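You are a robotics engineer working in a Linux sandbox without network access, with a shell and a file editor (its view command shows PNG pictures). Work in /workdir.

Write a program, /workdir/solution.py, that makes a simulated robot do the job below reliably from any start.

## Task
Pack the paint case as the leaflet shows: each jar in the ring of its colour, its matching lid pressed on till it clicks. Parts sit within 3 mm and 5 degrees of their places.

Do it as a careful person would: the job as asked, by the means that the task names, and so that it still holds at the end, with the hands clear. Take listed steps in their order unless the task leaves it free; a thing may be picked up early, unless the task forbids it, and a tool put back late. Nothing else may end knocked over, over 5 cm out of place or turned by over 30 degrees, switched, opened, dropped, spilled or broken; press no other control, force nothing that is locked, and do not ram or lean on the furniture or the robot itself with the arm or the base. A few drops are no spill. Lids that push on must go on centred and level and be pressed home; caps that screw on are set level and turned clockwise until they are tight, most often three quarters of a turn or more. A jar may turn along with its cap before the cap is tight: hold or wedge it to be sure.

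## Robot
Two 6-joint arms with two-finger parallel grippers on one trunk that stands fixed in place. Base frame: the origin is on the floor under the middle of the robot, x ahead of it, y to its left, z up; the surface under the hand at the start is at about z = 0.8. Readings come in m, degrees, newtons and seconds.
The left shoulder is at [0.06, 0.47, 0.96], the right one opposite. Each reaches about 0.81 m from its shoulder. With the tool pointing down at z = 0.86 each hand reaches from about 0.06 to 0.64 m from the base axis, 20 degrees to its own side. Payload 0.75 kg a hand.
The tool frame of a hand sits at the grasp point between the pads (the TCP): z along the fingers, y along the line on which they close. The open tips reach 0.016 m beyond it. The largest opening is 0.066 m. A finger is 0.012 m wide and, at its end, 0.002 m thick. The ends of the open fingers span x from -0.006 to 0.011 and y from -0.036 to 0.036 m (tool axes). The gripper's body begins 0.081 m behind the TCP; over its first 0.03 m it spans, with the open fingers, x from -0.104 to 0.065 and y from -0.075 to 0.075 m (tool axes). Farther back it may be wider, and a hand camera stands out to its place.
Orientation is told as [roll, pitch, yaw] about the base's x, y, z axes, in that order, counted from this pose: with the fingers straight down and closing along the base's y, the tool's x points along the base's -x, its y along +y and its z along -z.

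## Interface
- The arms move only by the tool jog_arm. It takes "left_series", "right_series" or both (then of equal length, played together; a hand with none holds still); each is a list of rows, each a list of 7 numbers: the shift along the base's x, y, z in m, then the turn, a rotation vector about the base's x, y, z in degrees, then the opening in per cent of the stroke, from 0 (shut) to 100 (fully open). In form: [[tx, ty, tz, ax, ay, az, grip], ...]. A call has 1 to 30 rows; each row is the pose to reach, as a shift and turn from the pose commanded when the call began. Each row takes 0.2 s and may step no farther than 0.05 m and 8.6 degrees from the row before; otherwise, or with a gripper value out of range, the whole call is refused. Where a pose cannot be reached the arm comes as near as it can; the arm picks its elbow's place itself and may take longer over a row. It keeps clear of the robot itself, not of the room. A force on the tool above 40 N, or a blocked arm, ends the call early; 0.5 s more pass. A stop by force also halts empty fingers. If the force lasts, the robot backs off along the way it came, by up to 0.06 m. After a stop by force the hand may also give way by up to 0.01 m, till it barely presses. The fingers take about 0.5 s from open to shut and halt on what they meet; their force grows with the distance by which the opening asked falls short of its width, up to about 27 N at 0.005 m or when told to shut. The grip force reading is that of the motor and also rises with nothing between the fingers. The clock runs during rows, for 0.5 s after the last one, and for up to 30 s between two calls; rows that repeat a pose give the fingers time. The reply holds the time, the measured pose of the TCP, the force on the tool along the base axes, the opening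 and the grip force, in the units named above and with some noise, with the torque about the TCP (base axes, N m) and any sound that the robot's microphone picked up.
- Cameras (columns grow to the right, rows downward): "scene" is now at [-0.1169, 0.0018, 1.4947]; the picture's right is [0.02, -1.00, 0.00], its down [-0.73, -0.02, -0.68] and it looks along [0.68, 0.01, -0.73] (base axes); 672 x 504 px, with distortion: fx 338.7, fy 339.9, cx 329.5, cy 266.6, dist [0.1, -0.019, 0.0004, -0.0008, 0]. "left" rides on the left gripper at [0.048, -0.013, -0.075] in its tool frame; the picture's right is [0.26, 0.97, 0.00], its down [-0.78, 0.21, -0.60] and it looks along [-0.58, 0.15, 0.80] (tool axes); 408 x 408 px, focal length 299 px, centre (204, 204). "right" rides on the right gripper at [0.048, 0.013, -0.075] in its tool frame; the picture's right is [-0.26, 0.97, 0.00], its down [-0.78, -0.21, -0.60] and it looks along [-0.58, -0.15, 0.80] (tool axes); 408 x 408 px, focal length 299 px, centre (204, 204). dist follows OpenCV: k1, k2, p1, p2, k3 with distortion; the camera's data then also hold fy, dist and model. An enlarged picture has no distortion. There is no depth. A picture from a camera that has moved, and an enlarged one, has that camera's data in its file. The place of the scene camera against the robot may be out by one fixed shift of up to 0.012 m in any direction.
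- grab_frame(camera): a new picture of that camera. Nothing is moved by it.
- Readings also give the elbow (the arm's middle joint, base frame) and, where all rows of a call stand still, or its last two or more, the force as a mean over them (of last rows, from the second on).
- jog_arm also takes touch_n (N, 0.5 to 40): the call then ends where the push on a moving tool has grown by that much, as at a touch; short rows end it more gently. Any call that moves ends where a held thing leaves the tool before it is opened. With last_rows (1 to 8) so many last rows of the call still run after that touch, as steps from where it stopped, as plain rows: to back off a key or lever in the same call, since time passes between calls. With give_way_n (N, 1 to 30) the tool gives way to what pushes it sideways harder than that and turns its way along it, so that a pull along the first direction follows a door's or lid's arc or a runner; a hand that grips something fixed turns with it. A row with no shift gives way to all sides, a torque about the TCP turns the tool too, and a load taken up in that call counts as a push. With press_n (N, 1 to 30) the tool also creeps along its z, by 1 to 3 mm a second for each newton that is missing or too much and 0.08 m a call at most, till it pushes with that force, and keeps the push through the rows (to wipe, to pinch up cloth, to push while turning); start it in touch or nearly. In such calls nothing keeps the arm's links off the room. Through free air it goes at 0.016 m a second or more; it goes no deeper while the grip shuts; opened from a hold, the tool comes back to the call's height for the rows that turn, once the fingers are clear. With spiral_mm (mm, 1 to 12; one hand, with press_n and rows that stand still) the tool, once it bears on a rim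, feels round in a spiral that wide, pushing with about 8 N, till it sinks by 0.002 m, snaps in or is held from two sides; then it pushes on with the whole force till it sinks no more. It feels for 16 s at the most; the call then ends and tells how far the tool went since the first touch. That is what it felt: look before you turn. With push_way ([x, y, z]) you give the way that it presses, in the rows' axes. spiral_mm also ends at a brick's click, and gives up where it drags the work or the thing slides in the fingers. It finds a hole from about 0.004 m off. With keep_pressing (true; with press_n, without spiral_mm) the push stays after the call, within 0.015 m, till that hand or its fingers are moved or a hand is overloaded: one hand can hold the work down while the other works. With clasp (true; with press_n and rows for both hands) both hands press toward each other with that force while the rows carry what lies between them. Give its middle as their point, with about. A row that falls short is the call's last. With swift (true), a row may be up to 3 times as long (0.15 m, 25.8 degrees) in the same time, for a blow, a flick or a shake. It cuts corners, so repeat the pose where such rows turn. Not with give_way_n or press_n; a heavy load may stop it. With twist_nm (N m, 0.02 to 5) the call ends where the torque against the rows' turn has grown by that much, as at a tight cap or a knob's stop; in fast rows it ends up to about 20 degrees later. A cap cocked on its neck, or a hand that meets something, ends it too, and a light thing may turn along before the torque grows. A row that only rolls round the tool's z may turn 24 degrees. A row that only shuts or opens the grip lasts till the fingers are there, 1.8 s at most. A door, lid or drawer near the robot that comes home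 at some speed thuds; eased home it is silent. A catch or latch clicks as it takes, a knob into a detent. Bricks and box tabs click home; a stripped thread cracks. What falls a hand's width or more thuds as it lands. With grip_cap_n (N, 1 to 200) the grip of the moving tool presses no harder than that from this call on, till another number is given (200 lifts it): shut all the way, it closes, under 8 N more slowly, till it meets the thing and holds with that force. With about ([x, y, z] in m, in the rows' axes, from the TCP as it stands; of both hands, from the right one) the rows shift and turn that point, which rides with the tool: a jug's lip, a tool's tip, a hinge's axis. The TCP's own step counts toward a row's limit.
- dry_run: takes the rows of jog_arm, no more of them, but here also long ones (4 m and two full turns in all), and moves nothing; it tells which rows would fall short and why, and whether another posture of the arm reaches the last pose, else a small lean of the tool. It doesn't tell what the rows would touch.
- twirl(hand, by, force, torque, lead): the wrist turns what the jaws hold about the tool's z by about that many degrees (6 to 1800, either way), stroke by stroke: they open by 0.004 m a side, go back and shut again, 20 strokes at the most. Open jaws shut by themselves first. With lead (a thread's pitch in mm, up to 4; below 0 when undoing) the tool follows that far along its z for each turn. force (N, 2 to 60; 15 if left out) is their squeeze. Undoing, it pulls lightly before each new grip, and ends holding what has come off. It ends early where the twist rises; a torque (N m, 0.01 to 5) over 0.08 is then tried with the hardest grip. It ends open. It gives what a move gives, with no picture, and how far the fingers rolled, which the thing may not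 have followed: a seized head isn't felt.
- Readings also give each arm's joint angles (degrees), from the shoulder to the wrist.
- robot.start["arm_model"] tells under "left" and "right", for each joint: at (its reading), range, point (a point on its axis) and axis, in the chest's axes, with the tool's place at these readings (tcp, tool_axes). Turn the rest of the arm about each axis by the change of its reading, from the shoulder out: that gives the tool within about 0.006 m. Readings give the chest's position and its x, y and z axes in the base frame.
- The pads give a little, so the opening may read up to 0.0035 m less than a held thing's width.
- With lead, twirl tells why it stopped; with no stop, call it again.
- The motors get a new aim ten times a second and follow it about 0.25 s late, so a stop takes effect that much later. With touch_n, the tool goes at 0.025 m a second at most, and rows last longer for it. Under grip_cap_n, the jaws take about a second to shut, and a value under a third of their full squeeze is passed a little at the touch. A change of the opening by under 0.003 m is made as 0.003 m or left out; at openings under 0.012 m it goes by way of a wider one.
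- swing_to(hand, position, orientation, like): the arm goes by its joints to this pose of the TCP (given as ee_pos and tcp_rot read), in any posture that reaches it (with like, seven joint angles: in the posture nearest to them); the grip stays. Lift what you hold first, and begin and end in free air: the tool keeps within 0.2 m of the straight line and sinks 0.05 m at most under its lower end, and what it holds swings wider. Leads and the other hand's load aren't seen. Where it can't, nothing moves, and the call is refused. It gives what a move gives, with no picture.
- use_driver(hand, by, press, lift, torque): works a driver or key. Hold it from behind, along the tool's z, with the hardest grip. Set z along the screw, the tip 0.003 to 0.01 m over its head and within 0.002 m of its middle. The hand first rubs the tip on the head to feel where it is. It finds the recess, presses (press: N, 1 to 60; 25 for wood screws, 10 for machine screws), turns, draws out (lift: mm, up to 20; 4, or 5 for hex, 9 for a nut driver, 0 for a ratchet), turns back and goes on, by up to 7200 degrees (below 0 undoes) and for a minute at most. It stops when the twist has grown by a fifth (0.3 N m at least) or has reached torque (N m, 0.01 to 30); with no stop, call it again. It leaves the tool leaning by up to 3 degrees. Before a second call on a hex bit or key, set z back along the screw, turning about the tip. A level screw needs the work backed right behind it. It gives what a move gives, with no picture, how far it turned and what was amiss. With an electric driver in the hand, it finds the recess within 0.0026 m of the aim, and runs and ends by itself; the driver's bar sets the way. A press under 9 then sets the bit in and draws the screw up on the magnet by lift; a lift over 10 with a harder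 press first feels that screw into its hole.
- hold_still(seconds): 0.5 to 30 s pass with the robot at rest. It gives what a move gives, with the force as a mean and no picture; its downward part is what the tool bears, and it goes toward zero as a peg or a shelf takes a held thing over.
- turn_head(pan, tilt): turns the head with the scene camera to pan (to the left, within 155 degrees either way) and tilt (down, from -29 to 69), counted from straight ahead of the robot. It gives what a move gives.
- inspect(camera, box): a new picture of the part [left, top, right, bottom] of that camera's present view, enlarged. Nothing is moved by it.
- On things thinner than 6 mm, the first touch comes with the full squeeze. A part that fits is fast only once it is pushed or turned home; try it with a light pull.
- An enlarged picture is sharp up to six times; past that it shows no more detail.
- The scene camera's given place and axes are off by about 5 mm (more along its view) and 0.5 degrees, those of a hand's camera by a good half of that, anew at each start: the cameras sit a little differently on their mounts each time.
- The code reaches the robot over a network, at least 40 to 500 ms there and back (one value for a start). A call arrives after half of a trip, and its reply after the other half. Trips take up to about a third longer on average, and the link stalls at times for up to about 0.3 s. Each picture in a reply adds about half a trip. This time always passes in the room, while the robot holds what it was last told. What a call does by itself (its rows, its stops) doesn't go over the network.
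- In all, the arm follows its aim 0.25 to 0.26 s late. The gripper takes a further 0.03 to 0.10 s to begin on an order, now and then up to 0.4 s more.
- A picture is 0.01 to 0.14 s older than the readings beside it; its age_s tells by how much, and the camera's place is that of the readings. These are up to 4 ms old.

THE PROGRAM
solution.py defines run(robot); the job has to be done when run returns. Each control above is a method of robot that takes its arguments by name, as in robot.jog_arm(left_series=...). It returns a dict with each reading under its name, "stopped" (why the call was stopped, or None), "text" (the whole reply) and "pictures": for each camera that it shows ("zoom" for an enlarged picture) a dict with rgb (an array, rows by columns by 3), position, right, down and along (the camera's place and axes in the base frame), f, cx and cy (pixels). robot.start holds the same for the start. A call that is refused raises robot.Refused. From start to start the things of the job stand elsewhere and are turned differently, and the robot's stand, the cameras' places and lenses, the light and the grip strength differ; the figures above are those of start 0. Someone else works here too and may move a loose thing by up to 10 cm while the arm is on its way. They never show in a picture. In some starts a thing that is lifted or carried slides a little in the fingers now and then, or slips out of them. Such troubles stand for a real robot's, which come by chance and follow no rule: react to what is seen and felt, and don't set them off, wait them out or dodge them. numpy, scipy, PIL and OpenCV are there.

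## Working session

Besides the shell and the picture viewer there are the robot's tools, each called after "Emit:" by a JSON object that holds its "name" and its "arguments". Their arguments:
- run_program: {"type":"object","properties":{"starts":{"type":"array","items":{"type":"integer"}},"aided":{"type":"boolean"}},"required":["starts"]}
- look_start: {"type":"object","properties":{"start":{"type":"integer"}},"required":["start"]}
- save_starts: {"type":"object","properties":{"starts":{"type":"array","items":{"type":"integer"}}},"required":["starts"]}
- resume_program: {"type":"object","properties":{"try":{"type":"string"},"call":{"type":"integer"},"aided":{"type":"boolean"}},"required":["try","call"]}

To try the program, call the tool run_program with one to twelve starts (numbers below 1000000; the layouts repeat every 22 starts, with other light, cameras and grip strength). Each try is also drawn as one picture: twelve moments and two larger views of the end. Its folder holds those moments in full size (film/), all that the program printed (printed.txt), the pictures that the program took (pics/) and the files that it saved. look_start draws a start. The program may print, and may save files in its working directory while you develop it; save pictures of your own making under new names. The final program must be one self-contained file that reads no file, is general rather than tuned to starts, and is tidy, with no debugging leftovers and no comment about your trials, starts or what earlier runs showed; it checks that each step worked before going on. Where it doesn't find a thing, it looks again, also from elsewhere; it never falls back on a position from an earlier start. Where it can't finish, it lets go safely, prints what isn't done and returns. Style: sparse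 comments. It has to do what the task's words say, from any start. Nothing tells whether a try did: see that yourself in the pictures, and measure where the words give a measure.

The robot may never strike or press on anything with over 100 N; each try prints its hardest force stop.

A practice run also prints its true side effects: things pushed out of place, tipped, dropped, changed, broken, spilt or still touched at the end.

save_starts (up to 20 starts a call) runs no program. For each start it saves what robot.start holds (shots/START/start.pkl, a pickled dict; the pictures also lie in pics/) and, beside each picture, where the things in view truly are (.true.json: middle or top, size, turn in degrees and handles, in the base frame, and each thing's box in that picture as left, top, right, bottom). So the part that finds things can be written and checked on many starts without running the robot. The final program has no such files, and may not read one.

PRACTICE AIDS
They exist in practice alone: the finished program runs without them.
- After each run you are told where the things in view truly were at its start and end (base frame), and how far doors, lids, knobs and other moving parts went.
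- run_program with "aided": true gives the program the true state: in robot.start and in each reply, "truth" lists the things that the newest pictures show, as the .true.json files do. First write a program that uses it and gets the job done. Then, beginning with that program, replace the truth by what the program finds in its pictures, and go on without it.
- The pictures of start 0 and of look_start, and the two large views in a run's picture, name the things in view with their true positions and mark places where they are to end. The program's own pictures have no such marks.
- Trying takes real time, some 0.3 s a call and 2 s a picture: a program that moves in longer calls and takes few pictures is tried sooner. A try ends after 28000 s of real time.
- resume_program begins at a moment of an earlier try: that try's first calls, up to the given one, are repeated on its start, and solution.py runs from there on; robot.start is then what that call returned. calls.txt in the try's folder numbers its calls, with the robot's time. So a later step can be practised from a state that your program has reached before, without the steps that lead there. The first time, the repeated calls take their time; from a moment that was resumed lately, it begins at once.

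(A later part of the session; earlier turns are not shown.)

Emit:
{"name": "run_program", "arguments": {"starts": [2022,2023,2024,2025,2026,2027,2028,2029,2030,2031,2032]}}

```text
start 2022: the program ran to its end; ended at 1060 s after 582 calls; force stops 0; side effects: none; picture: runs/041_start2022/film.png
truly, at the start (base frame, m): beech paint case middle [0.35, -0.101, 0.817], turned -89.0 degrees; white pigment jar middle [0.374, 0.295, 0.831], turned -86.0 degrees; yellow pigment jar middle [0.45, 0.229, 0.831], turned -86.0 degrees; red pigment jar middle [0.461, 0.382, 0.831], turned -174.0 degrees; green pigment jar middle [0.472, 0.128, 0.831], turned 91.0 degrees; blue pigment jar middle [0.384, 0.381, 0.831], turned 18.0 degrees; black pigment jar middle [0.471, 0.289, 0.831], turned 133.0 degrees; pale divider middle [0.419, -0.393, 0.828], turned -91.0 degrees; dark divider middle [0.469, -0.395, 0.828], turned -91.0 degrees; teal stone muller middle [0.287, -0.443, 0.844], turned -106.0 degrees; brown binder bottle middle [0.308, -0.311, 0.851], turned 40.0 degrees; white mixing cup middle [0.286, -0.533, 0.836], turned 3.0 degrees; pink brush soap middle [0.371, -0.443, 0.837], turned -172.0 degrees; white jar lid middle [0.299, 0.362, 0.814], turned -86.0 degrees; yellow jar lid middle [0.302, 0.195, 0.814], turned -76.0 degrees; red jar lid middle [0.386, 0.152, 0.814], turned -86.0 degrees
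truly, at the end (base frame, m): beech paint case middle [0.35, -0.101, 0.817], turned -89.0 degrees; white pigment jar middle [0.38, 0.021, 0.832], turned -104.0 degrees; yellow pigment jar middle [0.381, -0.038, 0.832], turned -124.0 degrees; red pigment jar middle [0.382, -0.096, 0.832], turned 99.0 degrees; green pigment jar middle [0.316, 0.019, 0.832], turned 53.0 degrees; blue pigment jar middle [0.317, -0.039, 0.832], turned -21.0 degrees; black pigment jar middle [0.318, -0.098, 0.832], turned 45.0 degrees; pale divider middle [0.352, -0.194, 0.829], turned -89.0 degrees; dark divider middle [0.353, -0.193, 0.829], turned -179.0 degrees; teal stone muller middle [0.386, -0.162, 0.845], turned -74.0 degrees; brown binder bottle middle [0.388, -0.224, 0.852], turned 42.0 degrees; white mixing cup middle [0.316, -0.163, 0.837], turned 75.0 degrees; pink brush soap middle [0.318, -0.224, 0.838], turned -89.0 degrees; white jar lid middle [0.38, 0.021, 0.852], turned -34.0 degrees; yellow jar lid middle [0.381, -0.038, 0.852], turned -13.0 degrees; red jar lid middle [0.382, -0.096, 0.852], turned -140.0 degrees
The case is packed.

start 2023: the program ran to its end; ended at 1086 s after 716 calls; force stops 0; side effects: none; picture: runs/041_start2023/film.png
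truly, at the start (base frame, m): beech paint case middle [0.396, 0.06, 0.817], turned -89.0 degrees; white pigment jar middle [0.366, 0.313, 0.831], turned -95.0 degrees; yellow pigment jar middle [0.439, 0.36, 0.831], turned -25.0 degrees; red pigment jar middle [0.455, 0.495, 0.831], turned -44.0 degrees; green pigment jar middle [0.42, 0.288, 0.831], turned -86.0 degrees; blue pigment jar middle [0.393, 0.53, 0.831], turned 77.0 degrees; black pigment jar middle [0.444, 0.416, 0.831], turned -176.0 degrees; pale divider middle [0.392, -0.241, 0.828], turned -88.0 degrees; dark divider middle [0.442, -0.24, 0.828], turned -88.0 degrees; teal stone muller middle [0.39, -0.367, 0.844], turned 86.0 degrees; brown binder bottle middle [0.328, -0.213, 0.851], turned -31.0 degrees; white mixing cup middle [0.315, -0.364, 0.836], turned -88.0 degrees; pink brush soap middle [0.248, -0.348, 0.834], turned -87.0 degrees; white jar lid middle [0.327, 0.554, 0.812], turned 100.0 degrees; yellow jar lid middle [0.299, 0.366, 0.814], turned -102.0 degrees; red jar lid middle [0.356, 0.257, 0.814], turned -89.0 degrees
truly, at the end (base frame, m): beech paint case middle [0.396, 0.06, 0.817], turned -89.0 degrees; white pigment jar middle [0.426, 0.181, 0.832], turned -101.0 degrees; yellow pigment jar middle [0.426, 0.123, 0.832], turned -34.0 degrees; red pigment jar middle [0.428, 0.065, 0.832], turned -112.0 degrees; green pigment jar middle [0.362, 0.179, 0.832], turned -107.0 degrees; blue pigment jar middle [0.363, 0.122, 0.832], turned 17.0 degrees; black pigment jar middle [0.365, 0.064, 0.832], turned 145.0 degrees; pale divider middle [0.398, -0.034, 0.829], turned -89.0 degrees; dark divider middle [0.397, -0.034, 0.829], turned -179.0 degrees; teal stone muller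 middle [0.432, -0.002, 0.845], turned 136.0 degrees; brown binder bottle middle [0.433, -0.064, 0.852], turned -1.0 degrees; white mixing cup middle [0.361, -0.002, 0.837], turned -47.0 degrees; pink brush soap middle [0.363, -0.066, 0.838], turned 1.0 degrees; white jar lid middle [0.426, 0.181, 0.852], turned -27.0 degrees; yellow jar lid middle [0.426, 0.123, 0.852], turned -133.0 degrees; red jar lid middle [0.428, 0.065, 0.852], turned -23.0 degrees
the left arm was stopped: stopped in row 16 (left hand): the held thing left the tool; the commanded pose is now the measured one
The case is packed.

start 2024: the program ran to its end; ended at 960 s after 673 calls; force stops 0; side effects: none; picture: runs/041_start2024/film.png
truly, at the start (base frame, m): beech paint case middle [0.47, -0.001, 0.817], turned -96.0 degrees; white pigment jar middle [0.47, 0.384, 0.831], turned -90.0 degrees; yellow pigment jar middle [0.57, 0.323, 0.831], turned -31.0 degrees; red pigment jar middle [0.54, 0.456, 0.831], turned -90.0 degrees; green pigment jar middle [0.603, 0.256, 0.826], turned 166.0 degrees; blue pigment jar middle [0.481, 0.487, 0.831], turned 134.0 degrees; black pigment jar middle [0.526, 0.388, 0.831], turned 139.0 degrees; pale divider middle [0.5, -0.275, 0.828], turned -90.0 degrees; dark divider middle [0.55, -0.275, 0.828], turned -90.0 degrees; teal stone muller middle [0.522, -0.451, 0.841], turned 79.0 degrees; brown binder bottle middle [0.37, -0.243, 0.851], turned -89.0 degrees; white mixing cup middle [0.454, -0.394, 0.836], turned 92.0 degrees; pink brush soap middle [0.459, -0.274, 0.837], turned 171.0 degrees; white jar lid middle [0.395, 0.502, 0.812], turned 68.0 degrees; yellow jar lid middle [0.392, 0.363, 0.814], turned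 127.0 degrees; red jar lid middle [0.47, 0.24, 0.814], turned -90.0 degrees
truly, at the end (base frame, m): beech paint case middle [0.47, -0.001, 0.817], turned -96.0 degrees; white pigment jar middle [0.514, 0.116, 0.832], turned -127.0 degrees; yellow pigment jar middle [0.508, 0.058, 0.832], turned -58.0 degrees; red pigment jar middle [0.502, 0.0, 0.832], turned -117.0 degrees; green pigment jar middle [0.45, 0.123, 0.832], turned 63.0 degrees; blue pigment jar middle [0.444, 0.065, 0.832], turned 89.0 degrees; black pigment jar middle [0.438, 0.007, 0.832], turned 104.0 degrees; pale divider middle [0.46, -0.093, 0.829], turned -96.0 degrees; dark divider middle [0.46, -0.093, 0.829], turned 174.0 degrees; teal stone muller middle [0.498, -0.067, 0.845], turned -175.0 degrees; brown binder bottle middle [0.492, -0.127, 0.852], turned -76.0 degrees; white mixing cup middle [0.429, -0.059, 0.837], turned 135.0 degrees; pink brush soap middle [0.422, -0.121, 0.838], turned -96.0 degrees; white jar lid middle [0.514, 0.116, 0.852], turned -52.0 degrees; yellow jar lid middle [0.508, 0.058, 0.852], turned 53.0 degrees; red jar lid middle [0.502, 0.0, 0.852], turned -165.0 degrees
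The case is packed.

start 2025: the program ran to its end; ended at 953 s after 658 calls; force stops 0; side effects: none; picture: runs/041_start2025/film.png
truly, at the start (base frame, m): beech paint case middle [0.421, 0.057, 0.817], turned -94.0 degrees; white pigment jar middle [0.411, 0.435, 0.831], turned -87.0 degrees; yellow pigment jar middle [0.503, 0.333, 0.831], turned -81.0 degrees; red pigment jar middle [0.506, 0.522, 0.831], turned -4.0 degrees; green pigment jar middle [0.54, 0.268, 0.827], turned 81.0 degrees; blue pigment jar middle [0.407, 0.507, 0.831], turned -87.0 degrees; black pigment jar middle [0.475, 0.418, 0.831], turned 8.0 degrees; pale divider middle [0.45, -0.225, 0.828], turned -90.0 degrees; dark divider middle [0.5, -0.225, 0.828], turned -90.0 degrees; teal stone muller middle [0.509, -0.402, 0.84], turned -107.0 degrees; brown binder bottle middle [0.328, -0.218, 0.851], turned -87.0 degrees; white mixing cup middle [0.351, -0.356, 0.836], turned 56.0 degrees; pink brush soap middle [0.385, -0.243, 0.837], turned 1.0 degrees; white jar lid middle [0.316, 0.504, 0.814], turned 3.0 degrees; yellow jar lid middle [0.345, 0.359, 0.814], turned -87.0 degrees; red jar lid middle [0.419, 0.291, 0.814], turned -87.0 degrees
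truly, at the end (base frame, m): beech paint case middle [0.421, 0.057, 0.817], turned -94.0 degrees; white pigment jar middle [0.461, 0.175, 0.832], turned -133.0 degrees; yellow pigment jar middle [0.457, 0.117, 0.832], turned -113.0 degrees; red pigment jar middle [0.453, 0.059, 0.832], turned -63.0 degrees; green pigment jar middle [0.398, 0.179, 0.832], turned 22.0 degrees; blue pigment jar middle [0.393, 0.121, 0.832], turned -148.0 degrees; black pigment jar middle [0.389, 0.063, 0.832], turned -45.0 degrees; pale divider middle [0.414, -0.036, 0.829], turned -94.0 degrees; dark divider middle [0.414, -0.036, 0.829], turned 176.0 degrees; teal stone muller middle [0.451, -0.009, 0.845], turned 41.0 degrees; brown binder bottle middle [0.446, -0.07, 0.852], turned -81.0 degrees; white mixing cup middle [0.381, -0.004, 0.837], turned 81.0 degrees; pink brush soap middle [0.376, -0.065, 0.838], turned 85.0 degrees; white jar lid middle [0.461, 0.175, 0.852], turned -45.0 degrees; yellow jar lid middle [0.457, 0.117, 0.852], turned -121.0 degrees; red jar lid middle [0.453, 0.059, 0.852], turned -151.0 degrees
the left arm was stopped: stopped in row 10 (left hand): the held thing left the tool; the commanded pose is now the measured one
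The case is packed.

start 2026: the program ran to its end; ended at 1036 s after 619 calls; force stops 0; side effects: none; picture: runs/041_start2026/film.png
truly, at the start (base frame, m): beech paint case middle [0.356, -0.051, 0.817], turned -101.0 degrees; white pigment jar middle [0.37, 0.334, 0.831], turned -90.0 degrees; yellow pigment jar middle [0.469, 0.249, 0.831], turned 169.0 degrees; red pigment jar middle [0.46, 0.401, 0.831], turned 55.0 degrees; green pigment jar middle [0.471, 0.189, 0.831], turned -150.0 degrees; blue pigment jar middle [0.37, 0.406, 0.831], turned -90.0 degrees; black pigment jar middle [0.44, 0.334, 0.831], turned -90.0 degrees; pale divider middle [0.422, -0.348, 0.828], turned -91.0 degrees; dark divider middle [0.472, -0.349, 0.828], turned -91.0 degrees; teal stone muller middle [0.372, -0.454, 0.844], turned -49.0 degrees; brown binder bottle middle [0.368, -0.264, 0.851], turned -91.0 degrees; white mixing cup middle [0.237, -0.311, 0.822], turned -101.0 degrees; pink brush soap middle [0.294, -0.466, 0.837], turned 36.0 degrees; white jar lid middle [0.296, 0.446, 0.814], turned 162.0 degrees; yellow jar lid middle [0.3, 0.262, 0.814], turned -90.0 degrees; red jar lid middle [0.37, 0.19, 0.814], turned -90.0 degrees
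truly, at the end (base frame, m): beech paint case middle [0.356, -0.051, 0.817], turned -101.0 degrees; white pigment jar middle [0.411, 0.061, 0.832], turned -134.0 degrees; yellow pigment jar middle [0.399, 0.005, 0.832], turned 146.0 degrees; red pigment jar middle [0.388, -0.052, 0.832], turned 34.0 degrees; green pigment jar middle [0.347, 0.074, 0.832], turned 170.0 degrees; blue pigment jar middle [0.336, 0.017, 0.832], turned -131.0 degrees; black pigment jar middle [0.326, -0.04, 0.832], turned -121.0 degrees; pale divider middle [0.339, -0.142, 0.829], turned -101.0 degrees; dark divider middle [0.339, -0.142, 0.829], turned 169.0 degrees; teal stone muller middle [0.379, -0.119, 0.845], turned 0.0 degrees; brown binder bottle middle [0.367, -0.179, 0.852], turned -82.0 degrees; white mixing cup middle [0.31, -0.106, 0.837], turned -38.0 degrees; pink brush soap middle [0.299, -0.166, 0.838], turned 79.0 degrees; white jar lid middle [0.411, 0.061, 0.852], turned -117.0 degrees; yellow jar lid middle [0.399, 0.005, 0.852], turned -20.0 degrees; red jar lid middle [0.388, -0.052, 0.852], turned -4.0 degrees
The case is packed.

start 2027: the program ran to its end; ended at 1374 s after 720 calls; force stops 0; side effects: none; picture: runs/041_start2027/film.png
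truly, at the start (base frame, m): beech paint case middle [0.478, 0.053, 0.817], turned -88.0 degrees; white pigment jar middle [0.478, 0.424, 0.831], turned -141.0 degrees; yellow pigment jar middle [0.613, 0.362, 0.818], turned 93.0 degrees; red pigment jar middle [0.547, 0.54, 0.831], turned -70.0 degrees; green pigment jar middle [0.54, 0.29, 0.831], turned -90.0 degrees; blue pigment jar middle [0.473, 0.525, 0.831], turned -102.0 degrees; black pigment jar middle [0.613, 0.45, 0.818], turned -87.0 degrees; pale divider middle [0.494, -0.233, 0.828], turned -85.0 degrees; dark divider middle [0.544, -0.229, 0.828], turned -85.0 degrees; teal stone muller middle [0.526, -0.356, 0.844], turned -85.0 degrees; brown binder bottle middle [0.431, -0.158, 0.851], turned -37.0 degrees; white mixing cup middle [0.356, -0.365, 0.832], turned -43.0 degrees; pink brush soap middle [0.35, -0.271, 0.834], turned -83.0 degrees; white jar lid middle [0.384, 0.501, 0.814], turned 24.0 degrees; yellow jar lid middle [0.373, 0.373, 0.814], turned -93.0 degrees; red jar lid middle [0.441, 0.303, 0.814], turned -110.0 degrees
truly, at the end (base frame, m): beech paint case middle [0.478, 0.053, 0.817], turned -88.0 degrees; white pigment jar middle [0.505, 0.175, 0.832], turned 172.0 degrees; yellow pigment jar middle [0.507, 0.116, 0.832], turned 164.0 degrees; red pigment jar middle [0.51, 0.059, 0.832], turned -127.0 degrees; green pigment jar middle [0.441, 0.173, 0.832], turned -108.0 degrees; blue pigment jar middle [0.444, 0.114, 0.832], turned -150.0 degrees; black pigment jar middle [0.445, 0.057, 0.832], turned -8.0 degrees; pale divider middle [0.482, -0.04, 0.829], turned -88.0 degrees; dark divider middle [0.481, -0.04, 0.829], turned -178.0 degrees; teal stone muller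 middle [0.515, -0.008, 0.845], turned -21.0 degrees; brown binder bottle middle [0.518, -0.069, 0.852], turned -35.0 degrees; white mixing cup middle [0.444, -0.01, 0.837], turned -141.0 degrees; pink brush soap middle [0.447, -0.072, 0.838], turned -178.0 degrees; white jar lid middle [0.505, 0.175, 0.852], turned -22.0 degrees; yellow jar lid middle [0.507, 0.116, 0.852], turned -88.0 degrees; red jar lid middle [0.51, 0.059, 0.852], turned -179.0 degrees
the left arm was stopped: stopped in row 10 (left hand): the held thing left the tool; the commanded pose is now the measured one
the black lid is not where it was
The case is packed.

start 2028: the program ran to its end; ended at 1153 s after 775 calls; force stops 0; side effects: none; picture: runs/041_start2028/film.png
truly, at the start (base frame, m): beech paint case middle [0.516, -0.08, 0.817], turned -90.0 degrees; white pigment jar middle [0.535, 0.335, 0.831], turned -91.0 degrees; yellow pigment jar middle [0.603, 0.261, 0.831], turned -91.0 degrees; red pigment jar middle [0.607, 0.405, 0.831], turned -91.0 degrees; green pigment jar middle [0.629, 0.19, 0.831], turned 133.0 degrees; blue pigment jar middle [0.537, 0.407, 0.831], turned -91.0 degrees; black pigment jar middle [0.632, 0.325, 0.831], turned -22.0 degrees; pale divider middle [0.569, -0.356, 0.828], turned -90.0 degrees; dark divider middle [0.619, -0.356, 0.828], turned -90.0 degrees; teal stone muller middle [0.45, -0.405, 0.844], turned 137.0 degrees; brown binder bottle middle [0.489, -0.306, 0.851], turned -90.0 degrees; white mixing cup middle [0.401, -0.52, 0.828], turned -103.0 degrees; pink brush soap middle [0.525, -0.39, 0.837], turned -148.0 degrees; white jar lid middle [0.43, 0.406, 0.813], turned 166.0 degrees; yellow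 jar lid middle [0.463, 0.265, 0.814], turned -91.0 degrees; red jar lid middle [0.531, 0.191, 0.814], turned -91.0 degrees
truly, at the end (base frame, m): beech paint case middle [0.516, -0.08, 0.817], turned -90.0 degrees; white pigment jar middle [0.547, 0.041, 0.832], turned -88.0 degrees; yellow pigment jar middle [0.547, -0.018, 0.832], turned -151.0 degrees; red pigment jar middle [0.547, -0.076, 0.832], turned -70.0 degrees; green pigment jar middle [0.483, 0.04, 0.832], turned 114.0 degrees; blue pigment jar middle [0.483, -0.018, 0.832], turned -161.0 degrees; black pigment jar middle [0.483, -0.076, 0.832], turned -81.0 degrees; pale divider middle [0.516, -0.173, 0.829], turned 90.0 degrees; dark divider middle [0.515, -0.173, 0.829], turned -180.0 degrees; teal stone muller middle [0.552, -0.143, 0.845], turned 158.0 degrees; brown binder bottle middle [0.55, -0.205, 0.852], turned -79.0 degrees; white mixing cup middle [0.481, -0.142, 0.837], turned -42.0 degrees; pink brush soap middle [0.481, -0.204, 0.838], turned -90.0 degrees; white jar lid middle [0.547, 0.041, 0.852], turned -84.0 degrees; yellow jar lid middle [0.547, -0.018, 0.852], turned -22.0 degrees; red jar lid middle [0.547, -0.076, 0.852], turned -90.0 degrees
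the red jar is caught on the way down
The case is packed.

start 2029: the program ran to its end; ended at 2369 s after 1262 calls; force stops 2, the hardest at 50 N; side effects: none; picture: runs/041_start2029/film.png
truly, at the start (base frame, m): beech paint case middle [0.45, 0.058, 0.817], turned -96.0 degrees; white pigment jar middle [0.42, 0.434, 0.831], turned -90.0 degrees; yellow pigment jar middle [0.49, 0.362, 0.831], turned -90.0 degrees; red pigment jar middle [0.539, 0.546, 0.827], turned 118.0 degrees; green pigment jar middle [0.49, 0.29, 0.831], turned -90.0 degrees; blue pigment jar middle [0.441, 0.493, 0.831], turned 20.0 degrees; black pigment jar middle [0.521, 0.426, 0.831], turned 171.0 degrees; pale divider middle [0.436, -0.231, 0.828], turned -90.0 degrees; dark divider middle [0.486, -0.231, 0.828], turned -90.0 degrees; teal stone muller middle [0.502, -0.385, 0.844], turned 135.0 degrees; brown binder bottle middle [0.341, -0.165, 0.851], turned 175.0 degrees; white mixing cup middle [0.355, -0.386, 0.836], turned 107.0 degrees; pink brush soap middle [0.394, -0.238, 0.837], turned -179.0 degrees; white jar lid middle [0.321, 0.543, 0.811], turned 171.0 degrees; yellow jar lid middle [0.331, 0.369, 0.814], turned -156.0 degrees; red jar lid middle [0.42, 0.29, 0.814], turned -90.0 degrees
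truly, at the end (base frame, m): beech paint case middle [0.45, 0.058, 0.817], turned -96.0 degrees; white pigment jar middle [0.493, 0.174, 0.832], turned -137.0 degrees; yellow pigment jar middle [0.488, 0.116, 0.832], turned -117.0 degrees; red pigment jar middle [0.482, 0.059, 0.832], turned 65.0 degrees; green pigment jar middle [0.43, 0.181, 0.832], turned -155.0 degrees; blue pigment jar middle [0.424, 0.122, 0.832], turned -41.0 degrees; black pigment jar middle [0.419, 0.072, 0.839], turned 25.0 degrees; pale divider middle [0.44, -0.035, 0.829], turned 84.0 degrees; dark divider middle [0.44, -0.035, 0.829], turned 174.0 degrees; teal stone muller middle [0.477, -0.009, 0.845], turned -160.0 degrees; brown binder bottle middle [0.473, -0.07, 0.852], turned 179.0 degrees; white mixing cup middle [0.409, -0.001, 0.837], turned 111.0 degrees; pink brush soap middle [0.403, -0.061, 0.838], turned -96.0 degrees; white jar lid middle [0.493, 0.174, 0.852], turned 8.0 degrees; yellow jar lid middle [0.488, 0.116, 0.852], turned -92.0 degrees; red jar lid middle [0.482, 0.059, 0.852], turned -150.0 degrees
the left arm was stopped: stopped in row 27 (left hand): the held thing left the tool; the commanded pose is now the measured one
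the black lid does not go in
the black lid does not go in
the black lid does not go in
the black lid has to be taken in another way
the black lid has not clicked
the black lid is out of reach
the black lid is not where it was
the black lid has not clicked
the black lid is out of reach
the black jar was not found
the black jar was not found
the black jar was not found
the black jar was not found
the black jar was not found
the black jar was not found
the black jar was not found
the black jar was not found
Not done: black jar, black lid

start 2030: the program ran to its end; ended at 1060 s after 702 calls; force stops 0; side effects: none; picture: runs/041_start2030/film.png
truly, at the start (base frame, m): beech paint case middle [0.38, 0.01, 0.817], turned -90.0 degrees; white pigment jar middle [0.37, 0.384, 0.831], turned -90.0 degrees; yellow pigment jar middle [0.44, 0.312, 0.831], turned -90.0 degrees; red pigment jar middle [0.463, 0.51, 0.827], turned -144.0 degrees; green pigment jar middle [0.49, 0.424, 0.827], turned -78.0 degrees; blue pigment jar middle [0.342, 0.461, 0.831], turned -49.0 degrees; black pigment jar middle [0.43, 0.41, 0.831], turned -5.0 degrees; pale divider middle [0.4, -0.275, 0.828], turned -90.0 degrees; dark divider middle [0.45, -0.275, 0.828], turned -90.0 degrees; teal stone muller middle [0.438, -0.403, 0.844], turned 67.0 degrees; brown binder bottle middle [0.33, -0.198, 0.851], turned 144.0 degrees; white mixing cup middle [0.3, -0.432, 0.836], turned -67.0 degrees; pink brush soap middle [0.307, -0.299, 0.837], turned 11.0 degrees; white jar lid middle [0.264, 0.452, 0.813], turned 54.0 degrees; yellow jar lid middle [0.293, 0.323, 0.814], turned 106.0 degrees; red jar lid middle [0.311, 0.217, 0.814], turned 81.0 degrees
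truly, at the end (base frame, m): beech paint case middle [0.38, 0.01, 0.817], turned -90.0 degrees; white pigment jar middle [0.413, 0.13, 0.832], turned -129.0 degrees; yellow pigment jar middle [0.412, 0.072, 0.832], turned -101.0 degrees; red pigment jar middle [0.412, 0.015, 0.832], turned 77.0 degrees; green pigment jar middle [0.348, 0.131, 0.832], turned -128.0 degrees; blue pigment jar middle [0.348, 0.073, 0.832], turned -98.0 degrees; black pigment jar middle [0.348, 0.014, 0.832], turned -65.0 degrees; pale divider middle [0.38, -0.083, 0.829], turned -90.0 degrees; dark divider middle [0.38, -0.083, 0.829], turned -180.0 degrees; teal stone muller middle [0.415, -0.052, 0.845], turned 108.0 degrees; brown binder bottle middle [0.415, -0.115, 0.852], turned 144.0 degrees; white mixing cup middle [0.345, -0.053, 0.837], turned -17.0 degrees; pink brush soap middle [0.346, -0.114, 0.838], turned -180.0 degrees; white jar lid middle [0.413, 0.13, 0.852], turned 113.0 degrees; yellow jar lid middle [0.412, 0.072, 0.852], turned 88.0 degrees; red jar lid middle [0.412, 0.015, 0.852], turned -26.0 degrees
the right arm was stopped: stopped in row 5 (right hand): the held thing left the tool; the commanded pose is now the measured one
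the yellow jar is not where it was
the red lid is not where it was
the blue lid has to be taken in another way
The case is packed.

start 2031: the program ran to its end; ended at 1142 s after 691 calls; force stops 0; side effects: none; picture: runs/041_start2031/film.png
truly, at the start (base frame, m): beech paint case middle [0.409, 0.054, 0.817], turned -82.0 degrees; white pigment jar middle [0.37, 0.434, 0.831], turned -90.0 degrees; yellow pigment jar middle [0.471, 0.354, 0.831], turned 161.0 degrees; red pigment jar middle [0.431, 0.522, 0.831], turned -128.0 degrees; green pigment jar middle [0.513, 0.277, 0.818], turned 94.0 degrees; blue pigment jar middle [0.337, 0.526, 0.831], turned -68.0 degrees; black pigment jar middle [0.466, 0.414, 0.831], turned 8.0 degrees; pale divider middle [0.4, -0.225, 0.828], turned -90.0 degrees; dark divider middle [0.45, -0.225, 0.828], turned -90.0 degrees; teal stone muller middle [0.388, -0.4, 0.841], turned -124.0 degrees; brown binder bottle middle [0.351, -0.176, 0.851], turned -1.0 degrees; white mixing cup middle [0.282, -0.355, 0.836], turned -109.0 degrees; pink brush soap middle [0.288, -0.249, 0.837], turned 142.0 degrees; white jar lid middle [0.267, 0.538, 0.812], turned 76.0 degrees; yellow jar lid middle [0.3, 0.362, 0.814], turned -90.0 degrees; red jar lid middle [0.37, 0.29, 0.814], turned -90.0 degrees
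truly, at the end (base frame, m): beech paint case middle [0.408, 0.054, 0.817], turned -82.0 degrees; white pigment jar middle [0.424, 0.178, 0.832], turned -123.0 degrees; yellow pigment jar middle [0.432, 0.121, 0.832], turned 154.0 degrees; red pigment jar middle [0.439, 0.063, 0.832], turned -143.0 degrees; green pigment jar middle [0.36, 0.169, 0.832], turned 52.0 degrees; blue pigment jar middle [0.369, 0.111, 0.832], turned -131.0 degrees; black pigment jar middle [0.376, 0.054, 0.832], turned -35.0 degrees; pale divider middle [0.421, -0.039, 0.829], turned -82.0 degrees; dark divider middle [0.421, -0.039, 0.829], turned -172.0 degrees; teal stone muller middle [0.451, -0.003, 0.845], turned -24.0 degrees; brown binder bottle middle [0.46, -0.063, 0.852], turned 6.0 degrees; white mixing cup middle [0.382, -0.011, 0.837], turned -71.0 degrees; pink brush soap middle [0.391, -0.074, 0.838], turned -172.0 degrees; white jar lid middle [0.424, 0.178, 0.852], turned 63.0 degrees; yellow jar lid middle [0.432, 0.121, 0.852], turned -122.0 degrees; red jar lid middle [0.439, 0.063, 0.852], turned -27.0 degrees
the red jar is not where it was
the left arm was stopped: stopped in row 10 (left hand): the held thing left the tool; the commanded pose is now the measured one
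The case is packed.

start 2032: the program ran to its end; ended at 986 s after 594 calls; force stops 0; side effects: none; picture: runs/041_start2032/film.png
truly, at the start (base frame, m): beech paint case middle [0.38, 0.01, 0.817], turned -90.0 degrees; white pigment jar middle [0.357, 0.364, 0.831], turned 26.0 degrees; yellow pigment jar middle [0.44, 0.312, 0.831], turned -90.0 degrees; red pigment jar middle [0.427, 0.456, 0.831], turned -89.0 degrees; green pigment jar middle [0.445, 0.206, 0.831], turned -70.0 degrees; blue pigment jar middle [0.37, 0.456, 0.831], turned -90.0 degrees; black pigment jar middle [0.427, 0.399, 0.831], turned -92.0 degrees; pale divider middle [0.388, -0.262, 0.828], turned -86.0 degrees; dark divider middle [0.438, -0.259, 0.828], turned -86.0 degrees; teal stone muller middle [0.458, -0.401, 0.844], turned 155.0 degrees; brown binder bottle middle [0.321, -0.235, 0.851], turned 92.0 degrees; white mixing cup middle [0.276, -0.381, 0.836], turned 82.0 degrees; pink brush soap middle [0.311, -0.303, 0.837], turned -86.0 degrees; white jar lid middle [0.306, 0.482, 0.814], turned -165.0 degrees; yellow jar lid middle [0.3, 0.312, 0.814], turned -90.0 degrees; red jar lid middle [0.376, 0.222, 0.814], turned -167.0 degrees
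truly, at the end (base frame, m): beech paint case middle [0.38, 0.01, 0.817], turned -90.0 degrees; white pigment jar middle [0.412, 0.13, 0.832], turned 5.0 degrees; yellow pigment jar middle [0.412, 0.073, 0.832], turned -121.0 degrees; red pigment jar middle [0.412, 0.015, 0.832], turned -110.0 degrees; green pigment jar middle [0.348, 0.13, 0.832], turned -79.0 degrees; blue pigment jar middle [0.349, 0.073, 0.832], turned -140.0 degrees; black pigment jar middle [0.348, 0.014, 0.832], turned -142.0 degrees; pale divider middle [0.38, -0.084, 0.829], turned -90.0 degrees; dark divider middle [0.38, -0.083, 0.829], turned -180.0 degrees; teal stone muller middle [0.414, -0.051, 0.845], turned -165.0 degrees; brown binder bottle middle [0.416, -0.114, 0.852], turned 91.0 degrees; white mixing cup middle [0.344, -0.052, 0.837], turned 111.0 degrees; pink brush soap middle [0.344, -0.113, 0.838], turned 0.0 degrees; white jar lid middle [0.412, 0.13, 0.852], turned 154.0 degrees; yellow jar lid middle [0.412, 0.073, 0.852], turned -110.0 degrees; red jar lid middle [0.412, 0.015, 0.852], turned 153.0 degrees
The case is packed.
```

View /workdir/runs/041_start2029/film.png

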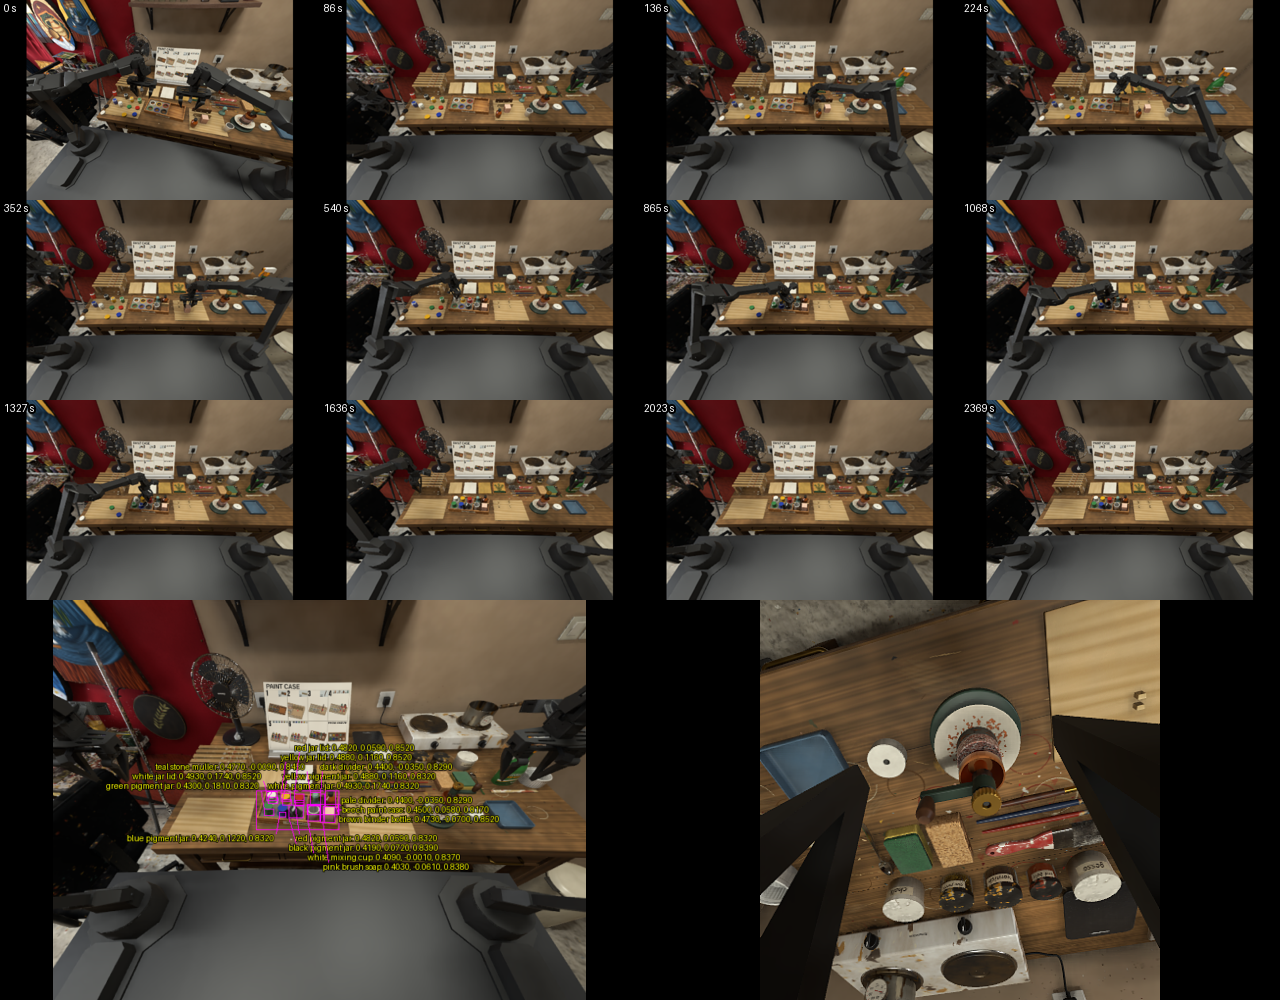

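```bash
cd /workdir/runs/041_start2029; ls; ls pics | wc -l; head -5 calls.txt | cut -c1-200; grep -n -i -E "stop|left the" calls.txt | cut -c1-260; cat /workdir/dev/mp.py
```

```text
calls.txt
film
film.png
pics
printed.txt
solution.py
976
1 3.7 s jog_arm
2 8.5 s jog_arm
3 9.9 s turn_head
4 10.1 s grab_frame
5 10.4 s inspect
"""montage of a run's own pictures:  mp.py RUN lo-hi"""
import sys,glob,cv2,numpy as np,os
run=sys.argv[1]; ims=[]
files=sorted(glob.glob(f'/workdir/runs/{run}/pics/*.png'),key=lambda f:int(os.path.basename(f).split('_')[0]))
for a in sys.argv[2:]:
    lo,hi=(map(int,a.split('-')) if '-' in a else (int(a),int(a)))
    for f in files:
        if lo<=int(os.path.basename(f).split('_')[0])<=hi:
            im=cv2.imread(f); im=cv2.resize(im,(int(408*im.shape[1]/im.shape[0]),408)); im=im[:, (im.shape[1]-408)//2:][:,:408].copy()
            cv2.putText(im,os.path.basename(f)[:-4],(4,16),0,.55,(0,255,255),1); ims.append(im)
ims=ims[:12]; w=min(len(ims),4 if len(ims)>6 else 3)
while len(ims)%w: ims.append(ims[0]*0)
cv2.imwrite('/tmp/m.jpg',np.vstack([np.hstack(ims[i:i+w]) for i in range(0,len(ims),w)]),[1,90])
```

```bash
cd /workdir/runs/041_start2029; ls pics | head -20; ls pics | tail -5; grep -c . calls.txt; awk '{print $1,$2,$4}' calls.txt | sed -n '380,900p' | awk '{printf "%s:%s%s ", $1, substr($3,1,1), ($1%10==0? "("$2")":"")}' | fold -w 220
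```

```text
000_left.json
000_left.png
000_right.json
000_right.png
000_scene.json
000_scene.png
005_scene.json
005_scene.png
006_zoom.json
006_zoom.png
007_zoom.json
007_zoom.png
008_zoom.json
008_zoom.png
009_zoom.json
009_zoom.png
010_zoom.json
010_zoom.png
011_zoom.json
011_zoom.png
994_zoom.png
996_zoom.json
996_zoom.png
998_left.json
998_left.png
1262
380:g(649.1) 381:i 382:j 383:j 384:j 385:j 386:j 387:j 388:g 389:j 390:g(662.3) 391:i 392:j 393:j 394:j 395:j 396:j 397:j 398:j 399:j 400:g(675.8) 401:i 402:j 403:g 404:j 405:g 406:j 407:j 408:j 409:j 410:j(692.4) 411:g 
412:j 413:g 414:i 415:j 416:g 417:i 418:j 419:j 420:j(707.6) 421:j 422:j 423:j 424:g 425:j 426:g 427:i 428:j 429:j 430:j(722.8) 431:j 432:j 433:j 434:g 435:i 436:j 437:g 438:j 439:g 440:j(739.5) 441:j 442:j 443:j 444:j 4
45:g 446:j 447:j 448:j 449:i 450:i(761.2) 451:i 452:i 453:i 454:i 455:i 456:i 457:j 458:g 459:j 460:g(780.1) 461:j 462:g 463:j 464:j 465:j 466:j 467:j 468:g 469:j 470:g(797.9) 471:i 472:j 473:g 474:i 475:j 476:j 477:j 47
8:j 479:j 480:j(813.3) 481:j 482:j 483:g 484:i 485:j 486:j 487:j 488:j 489:j 490:j(828.9) 491:j 492:j 493:g 494:i 495:j 496:j 497:j 498:j 499:j 500:j(844.4) 501:j 502:j 503:g 504:i 505:j 506:j 507:j 508:j 509:j 510:j(860
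.3) 511:j 512:j 513:g 514:i 515:j 516:j 517:j 518:j 519:j 520:j(876.0) 521:j 522:j 523:g 524:i 525:j 526:j 527:j 528:j 529:j 530:j(891.8) 531:j 532:j 533:j 534:g 535:i 536:j 537:g 538:i 539:j 540:j(908.7) 541:j 542:j 543
:j 544:j 545:j 546:j 547:g 548:i 549:j 550:j(924.4) 551:j 552:j 553:j 554:j 555:j 556:j 557:g 558:i 559:j 560:j(940.5) 561:j 562:j 563:j 564:j 565:j 566:j 567:g 568:i 569:j 570:j(956.2) 571:j 572:j 573:j 574:j 575:j 576:
j 577:g 578:i 579:j 580:j(971.9) 581:j 582:j 583:j 584:j 585:j 586:j 587:g 588:i 589:j 590:j(987.6) 591:j 592:j 593:j 594:j 595:j 596:j 597:j 598:j 599:g 600:i(1007.6) 601:j 602:g 603:i 604:j 605:j 606:j 607:j 608:j 609:
j 610:j(1023.7) 611:j 612:g 613:i 614:j 615:j 616:j 617:j 618:j 619:j 620:j(1039.2) 621:j 622:g 623:i 624:j 625:j 626:j 627:j 628:j 629:j 630:j(1055.2) 631:j 632:g 633:i 634:j 635:j 636:j 637:j 638:j 639:j 640:j(1070.8) 
641:j 642:g 643:i 644:j 645:j 646:j 647:j 648:j 649:j 650:j(1086.3) 651:j 652:g 653:i 654:j 655:j 656:j 657:j 658:j 659:j 660:j(1101.8) 661:j 662:j 663:g 664:i 665:j 666:j 667:j 668:j 669:j 670:j(1121.1) 671:g 672:j 673:
j 674:g 675:j 676:g 677:j 678:j 679:j 680:j(1133.7) 681:j 682:g 683:j 684:g 685:i 686:j 687:g 688:i 689:j 690:j(1150.5) 691:j 692:j 693:j 694:j 695:j 696:j 697:g 698:i 699:j 700:j(1166.4) 701:j 702:j 703:j 704:j 705:g 70
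6:j 707:j 708:g 709:i 710:j(1189.0) 711:j 712:j 713:j 714:j 715:j 716:j 717:j 718:j 719:j 720:j(1201.6) 721:j 722:j 723:g 724:i 725:j 726:j 727:j 728:i 729:i 730:i(1217.3) 731:i 732:i 733:i 734:i 735:i 736:i 737:i 738:i 
739:i 740:i(1222.7) 741:i 742:i 743:i 744:j 745:g 746:j 747:g 748:j 749:j 750:i(1245.4) 751:i 752:i 753:i 754:i 755:i 756:i 757:i 758:j 759:g 760:j(1260.0) 761:g 762:j 763:j 764:g 765:j 766:g 767:j 768:j 769:j 770:j(1282
.2) 771:j 772:g 773:j 774:j 775:j 776:g 777:i 778:j 779:g 780:i(1308.6) 781:j 782:j 783:j 784:j 785:j 786:j 787:g 788:j 789:j 790:g(1330.3) 791:i 792:j 793:j 794:j 795:j 796:j 797:j 798:j 799:j 800:j(1344.2) 801:j 802:j 
803:g 804:i 805:j 806:j 807:i 808:i 809:i 810:i(1358.0) 811:i 812:i 813:i 814:i 815:i 816:i 817:i 818:i 819:i 820:i(1363.4) 821:i 822:i 823:j 824:g 825:j 826:g 827:j 828:j 829:j 830:j(1381.8) 831:j 832:g 833:j 834:g 835:
i 836:j 837:g 838:i 839:j 840:j(1398.8) 841:j 842:j 843:j 844:j 845:j 846:j 847:j 848:j 849:g 850:j(1417.7) 851:g 852:i 853:j 854:j 855:j 856:j 857:j 858:j 859:j 860:j(1431.2) 861:g 862:i 863:j 864:j 865:g 866:j 867:g 86
8:j 869:j 870:j(1447.0) 871:j 872:j 873:g 874:j 875:j 876:g 877:i 878:j 879:g 880:i(1463.6) 881:j 882:j 883:j 884:j 885:j 886:j 887:g 888:j 889:g 890:i(1476.8) 891:j 892:j 893:j 894:j 895:j 896:j 897:j 898:j 899:g 900:i(
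1490.2) 
```

```bash
cd /workdir; python3 dev/mp.py 041_start2029 434-449 459-485
```

```text
(no output)
```

View /tmp/m.jpg

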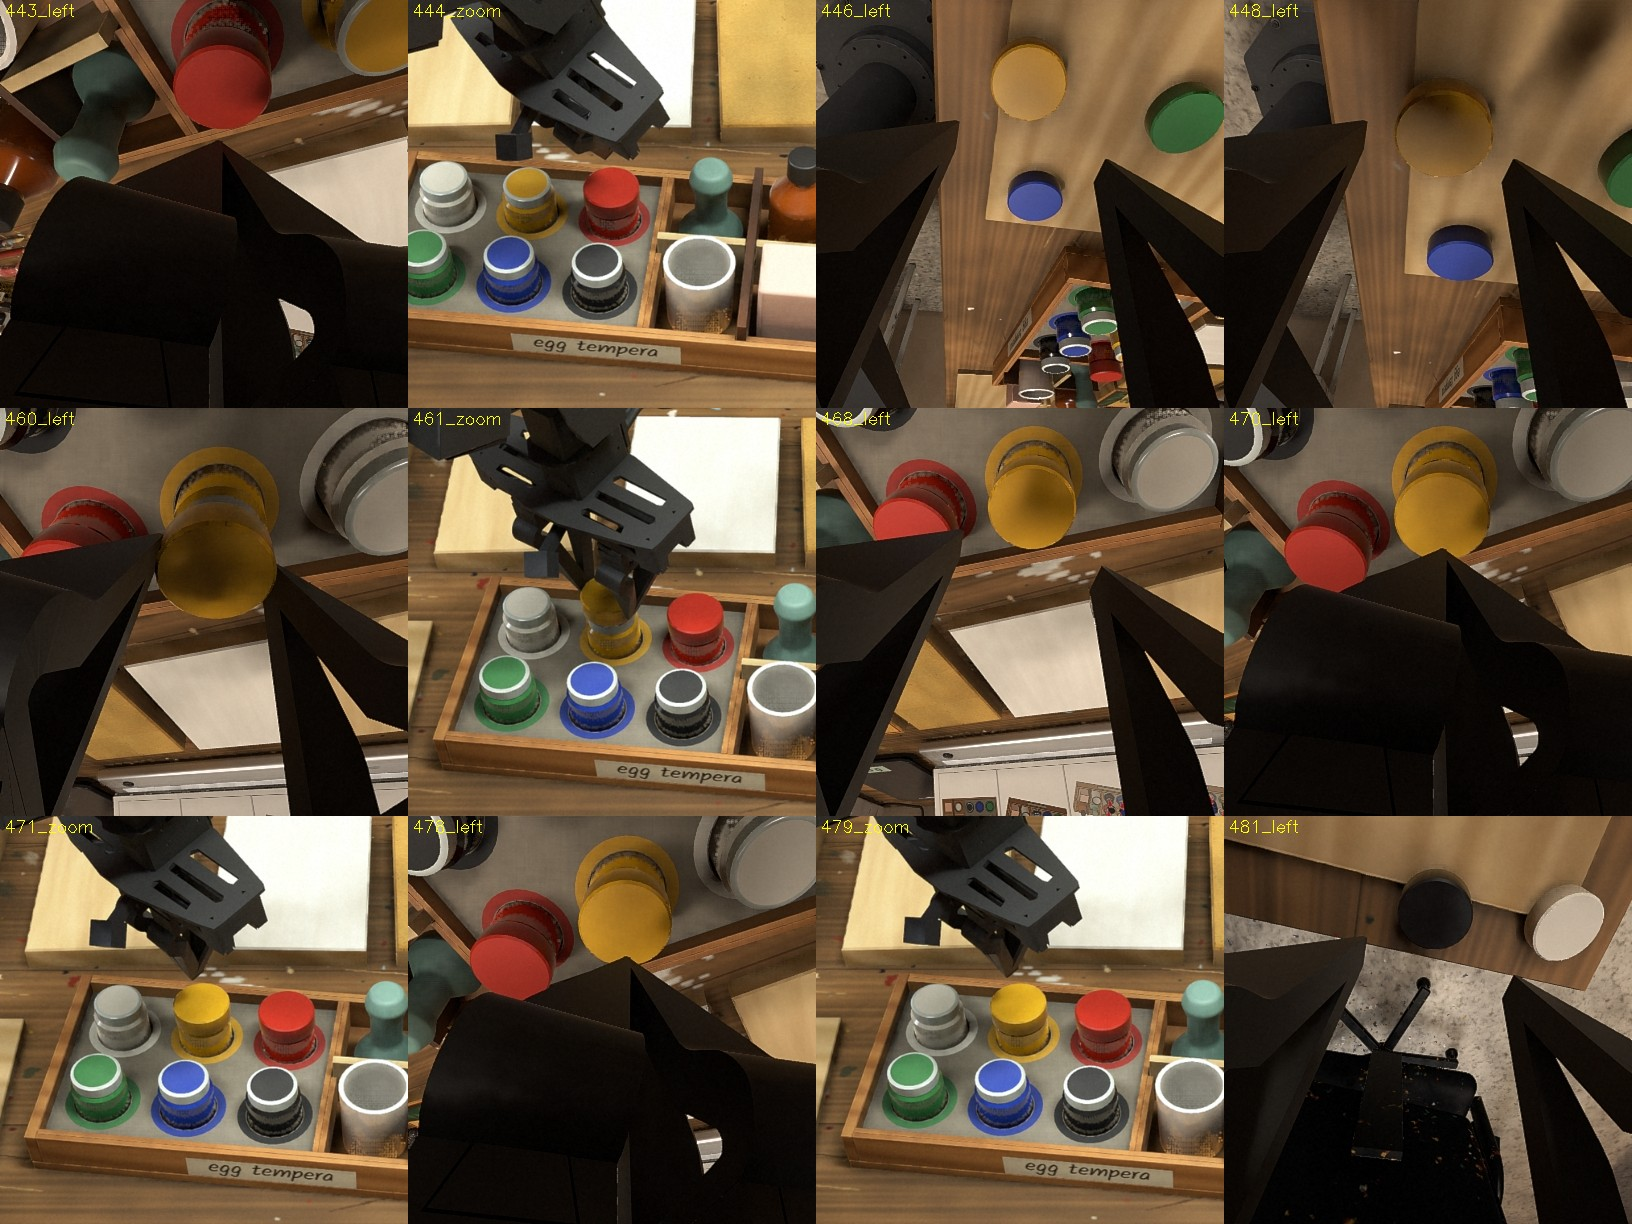

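```bash
cd /workdir; ls runs/041_start2029/pics | grep png | sort -n | awk -F_ '$1>=481 && $1<=600' | tr '\n' ' '; python3 dev/mp.py 041_start2029 483-492 500-535
```

```text
481_left.png 483_left.png 490_left.png 494_zoom.png 495_zoom.png 496_zoom.png 497_zoom.png 498_zoom.png 499_zoom.png 500_zoom.png 501_zoom.png 503_left.png 506_left.png 508_left.png 514_left.png 516_left.png 517_zoom.png 519_left.png 520_zoom.png 529_left.png 530_zoom.png 540_left.png 541_zoom.png 550_left.png 551_zoom.png 560_left.png 561_zoom.png 571_left.png 572_zoom.png 582_left.png 583_zoom.png 585_left.png 586_zoom.png 596_left.png 597_zoom.png 
```

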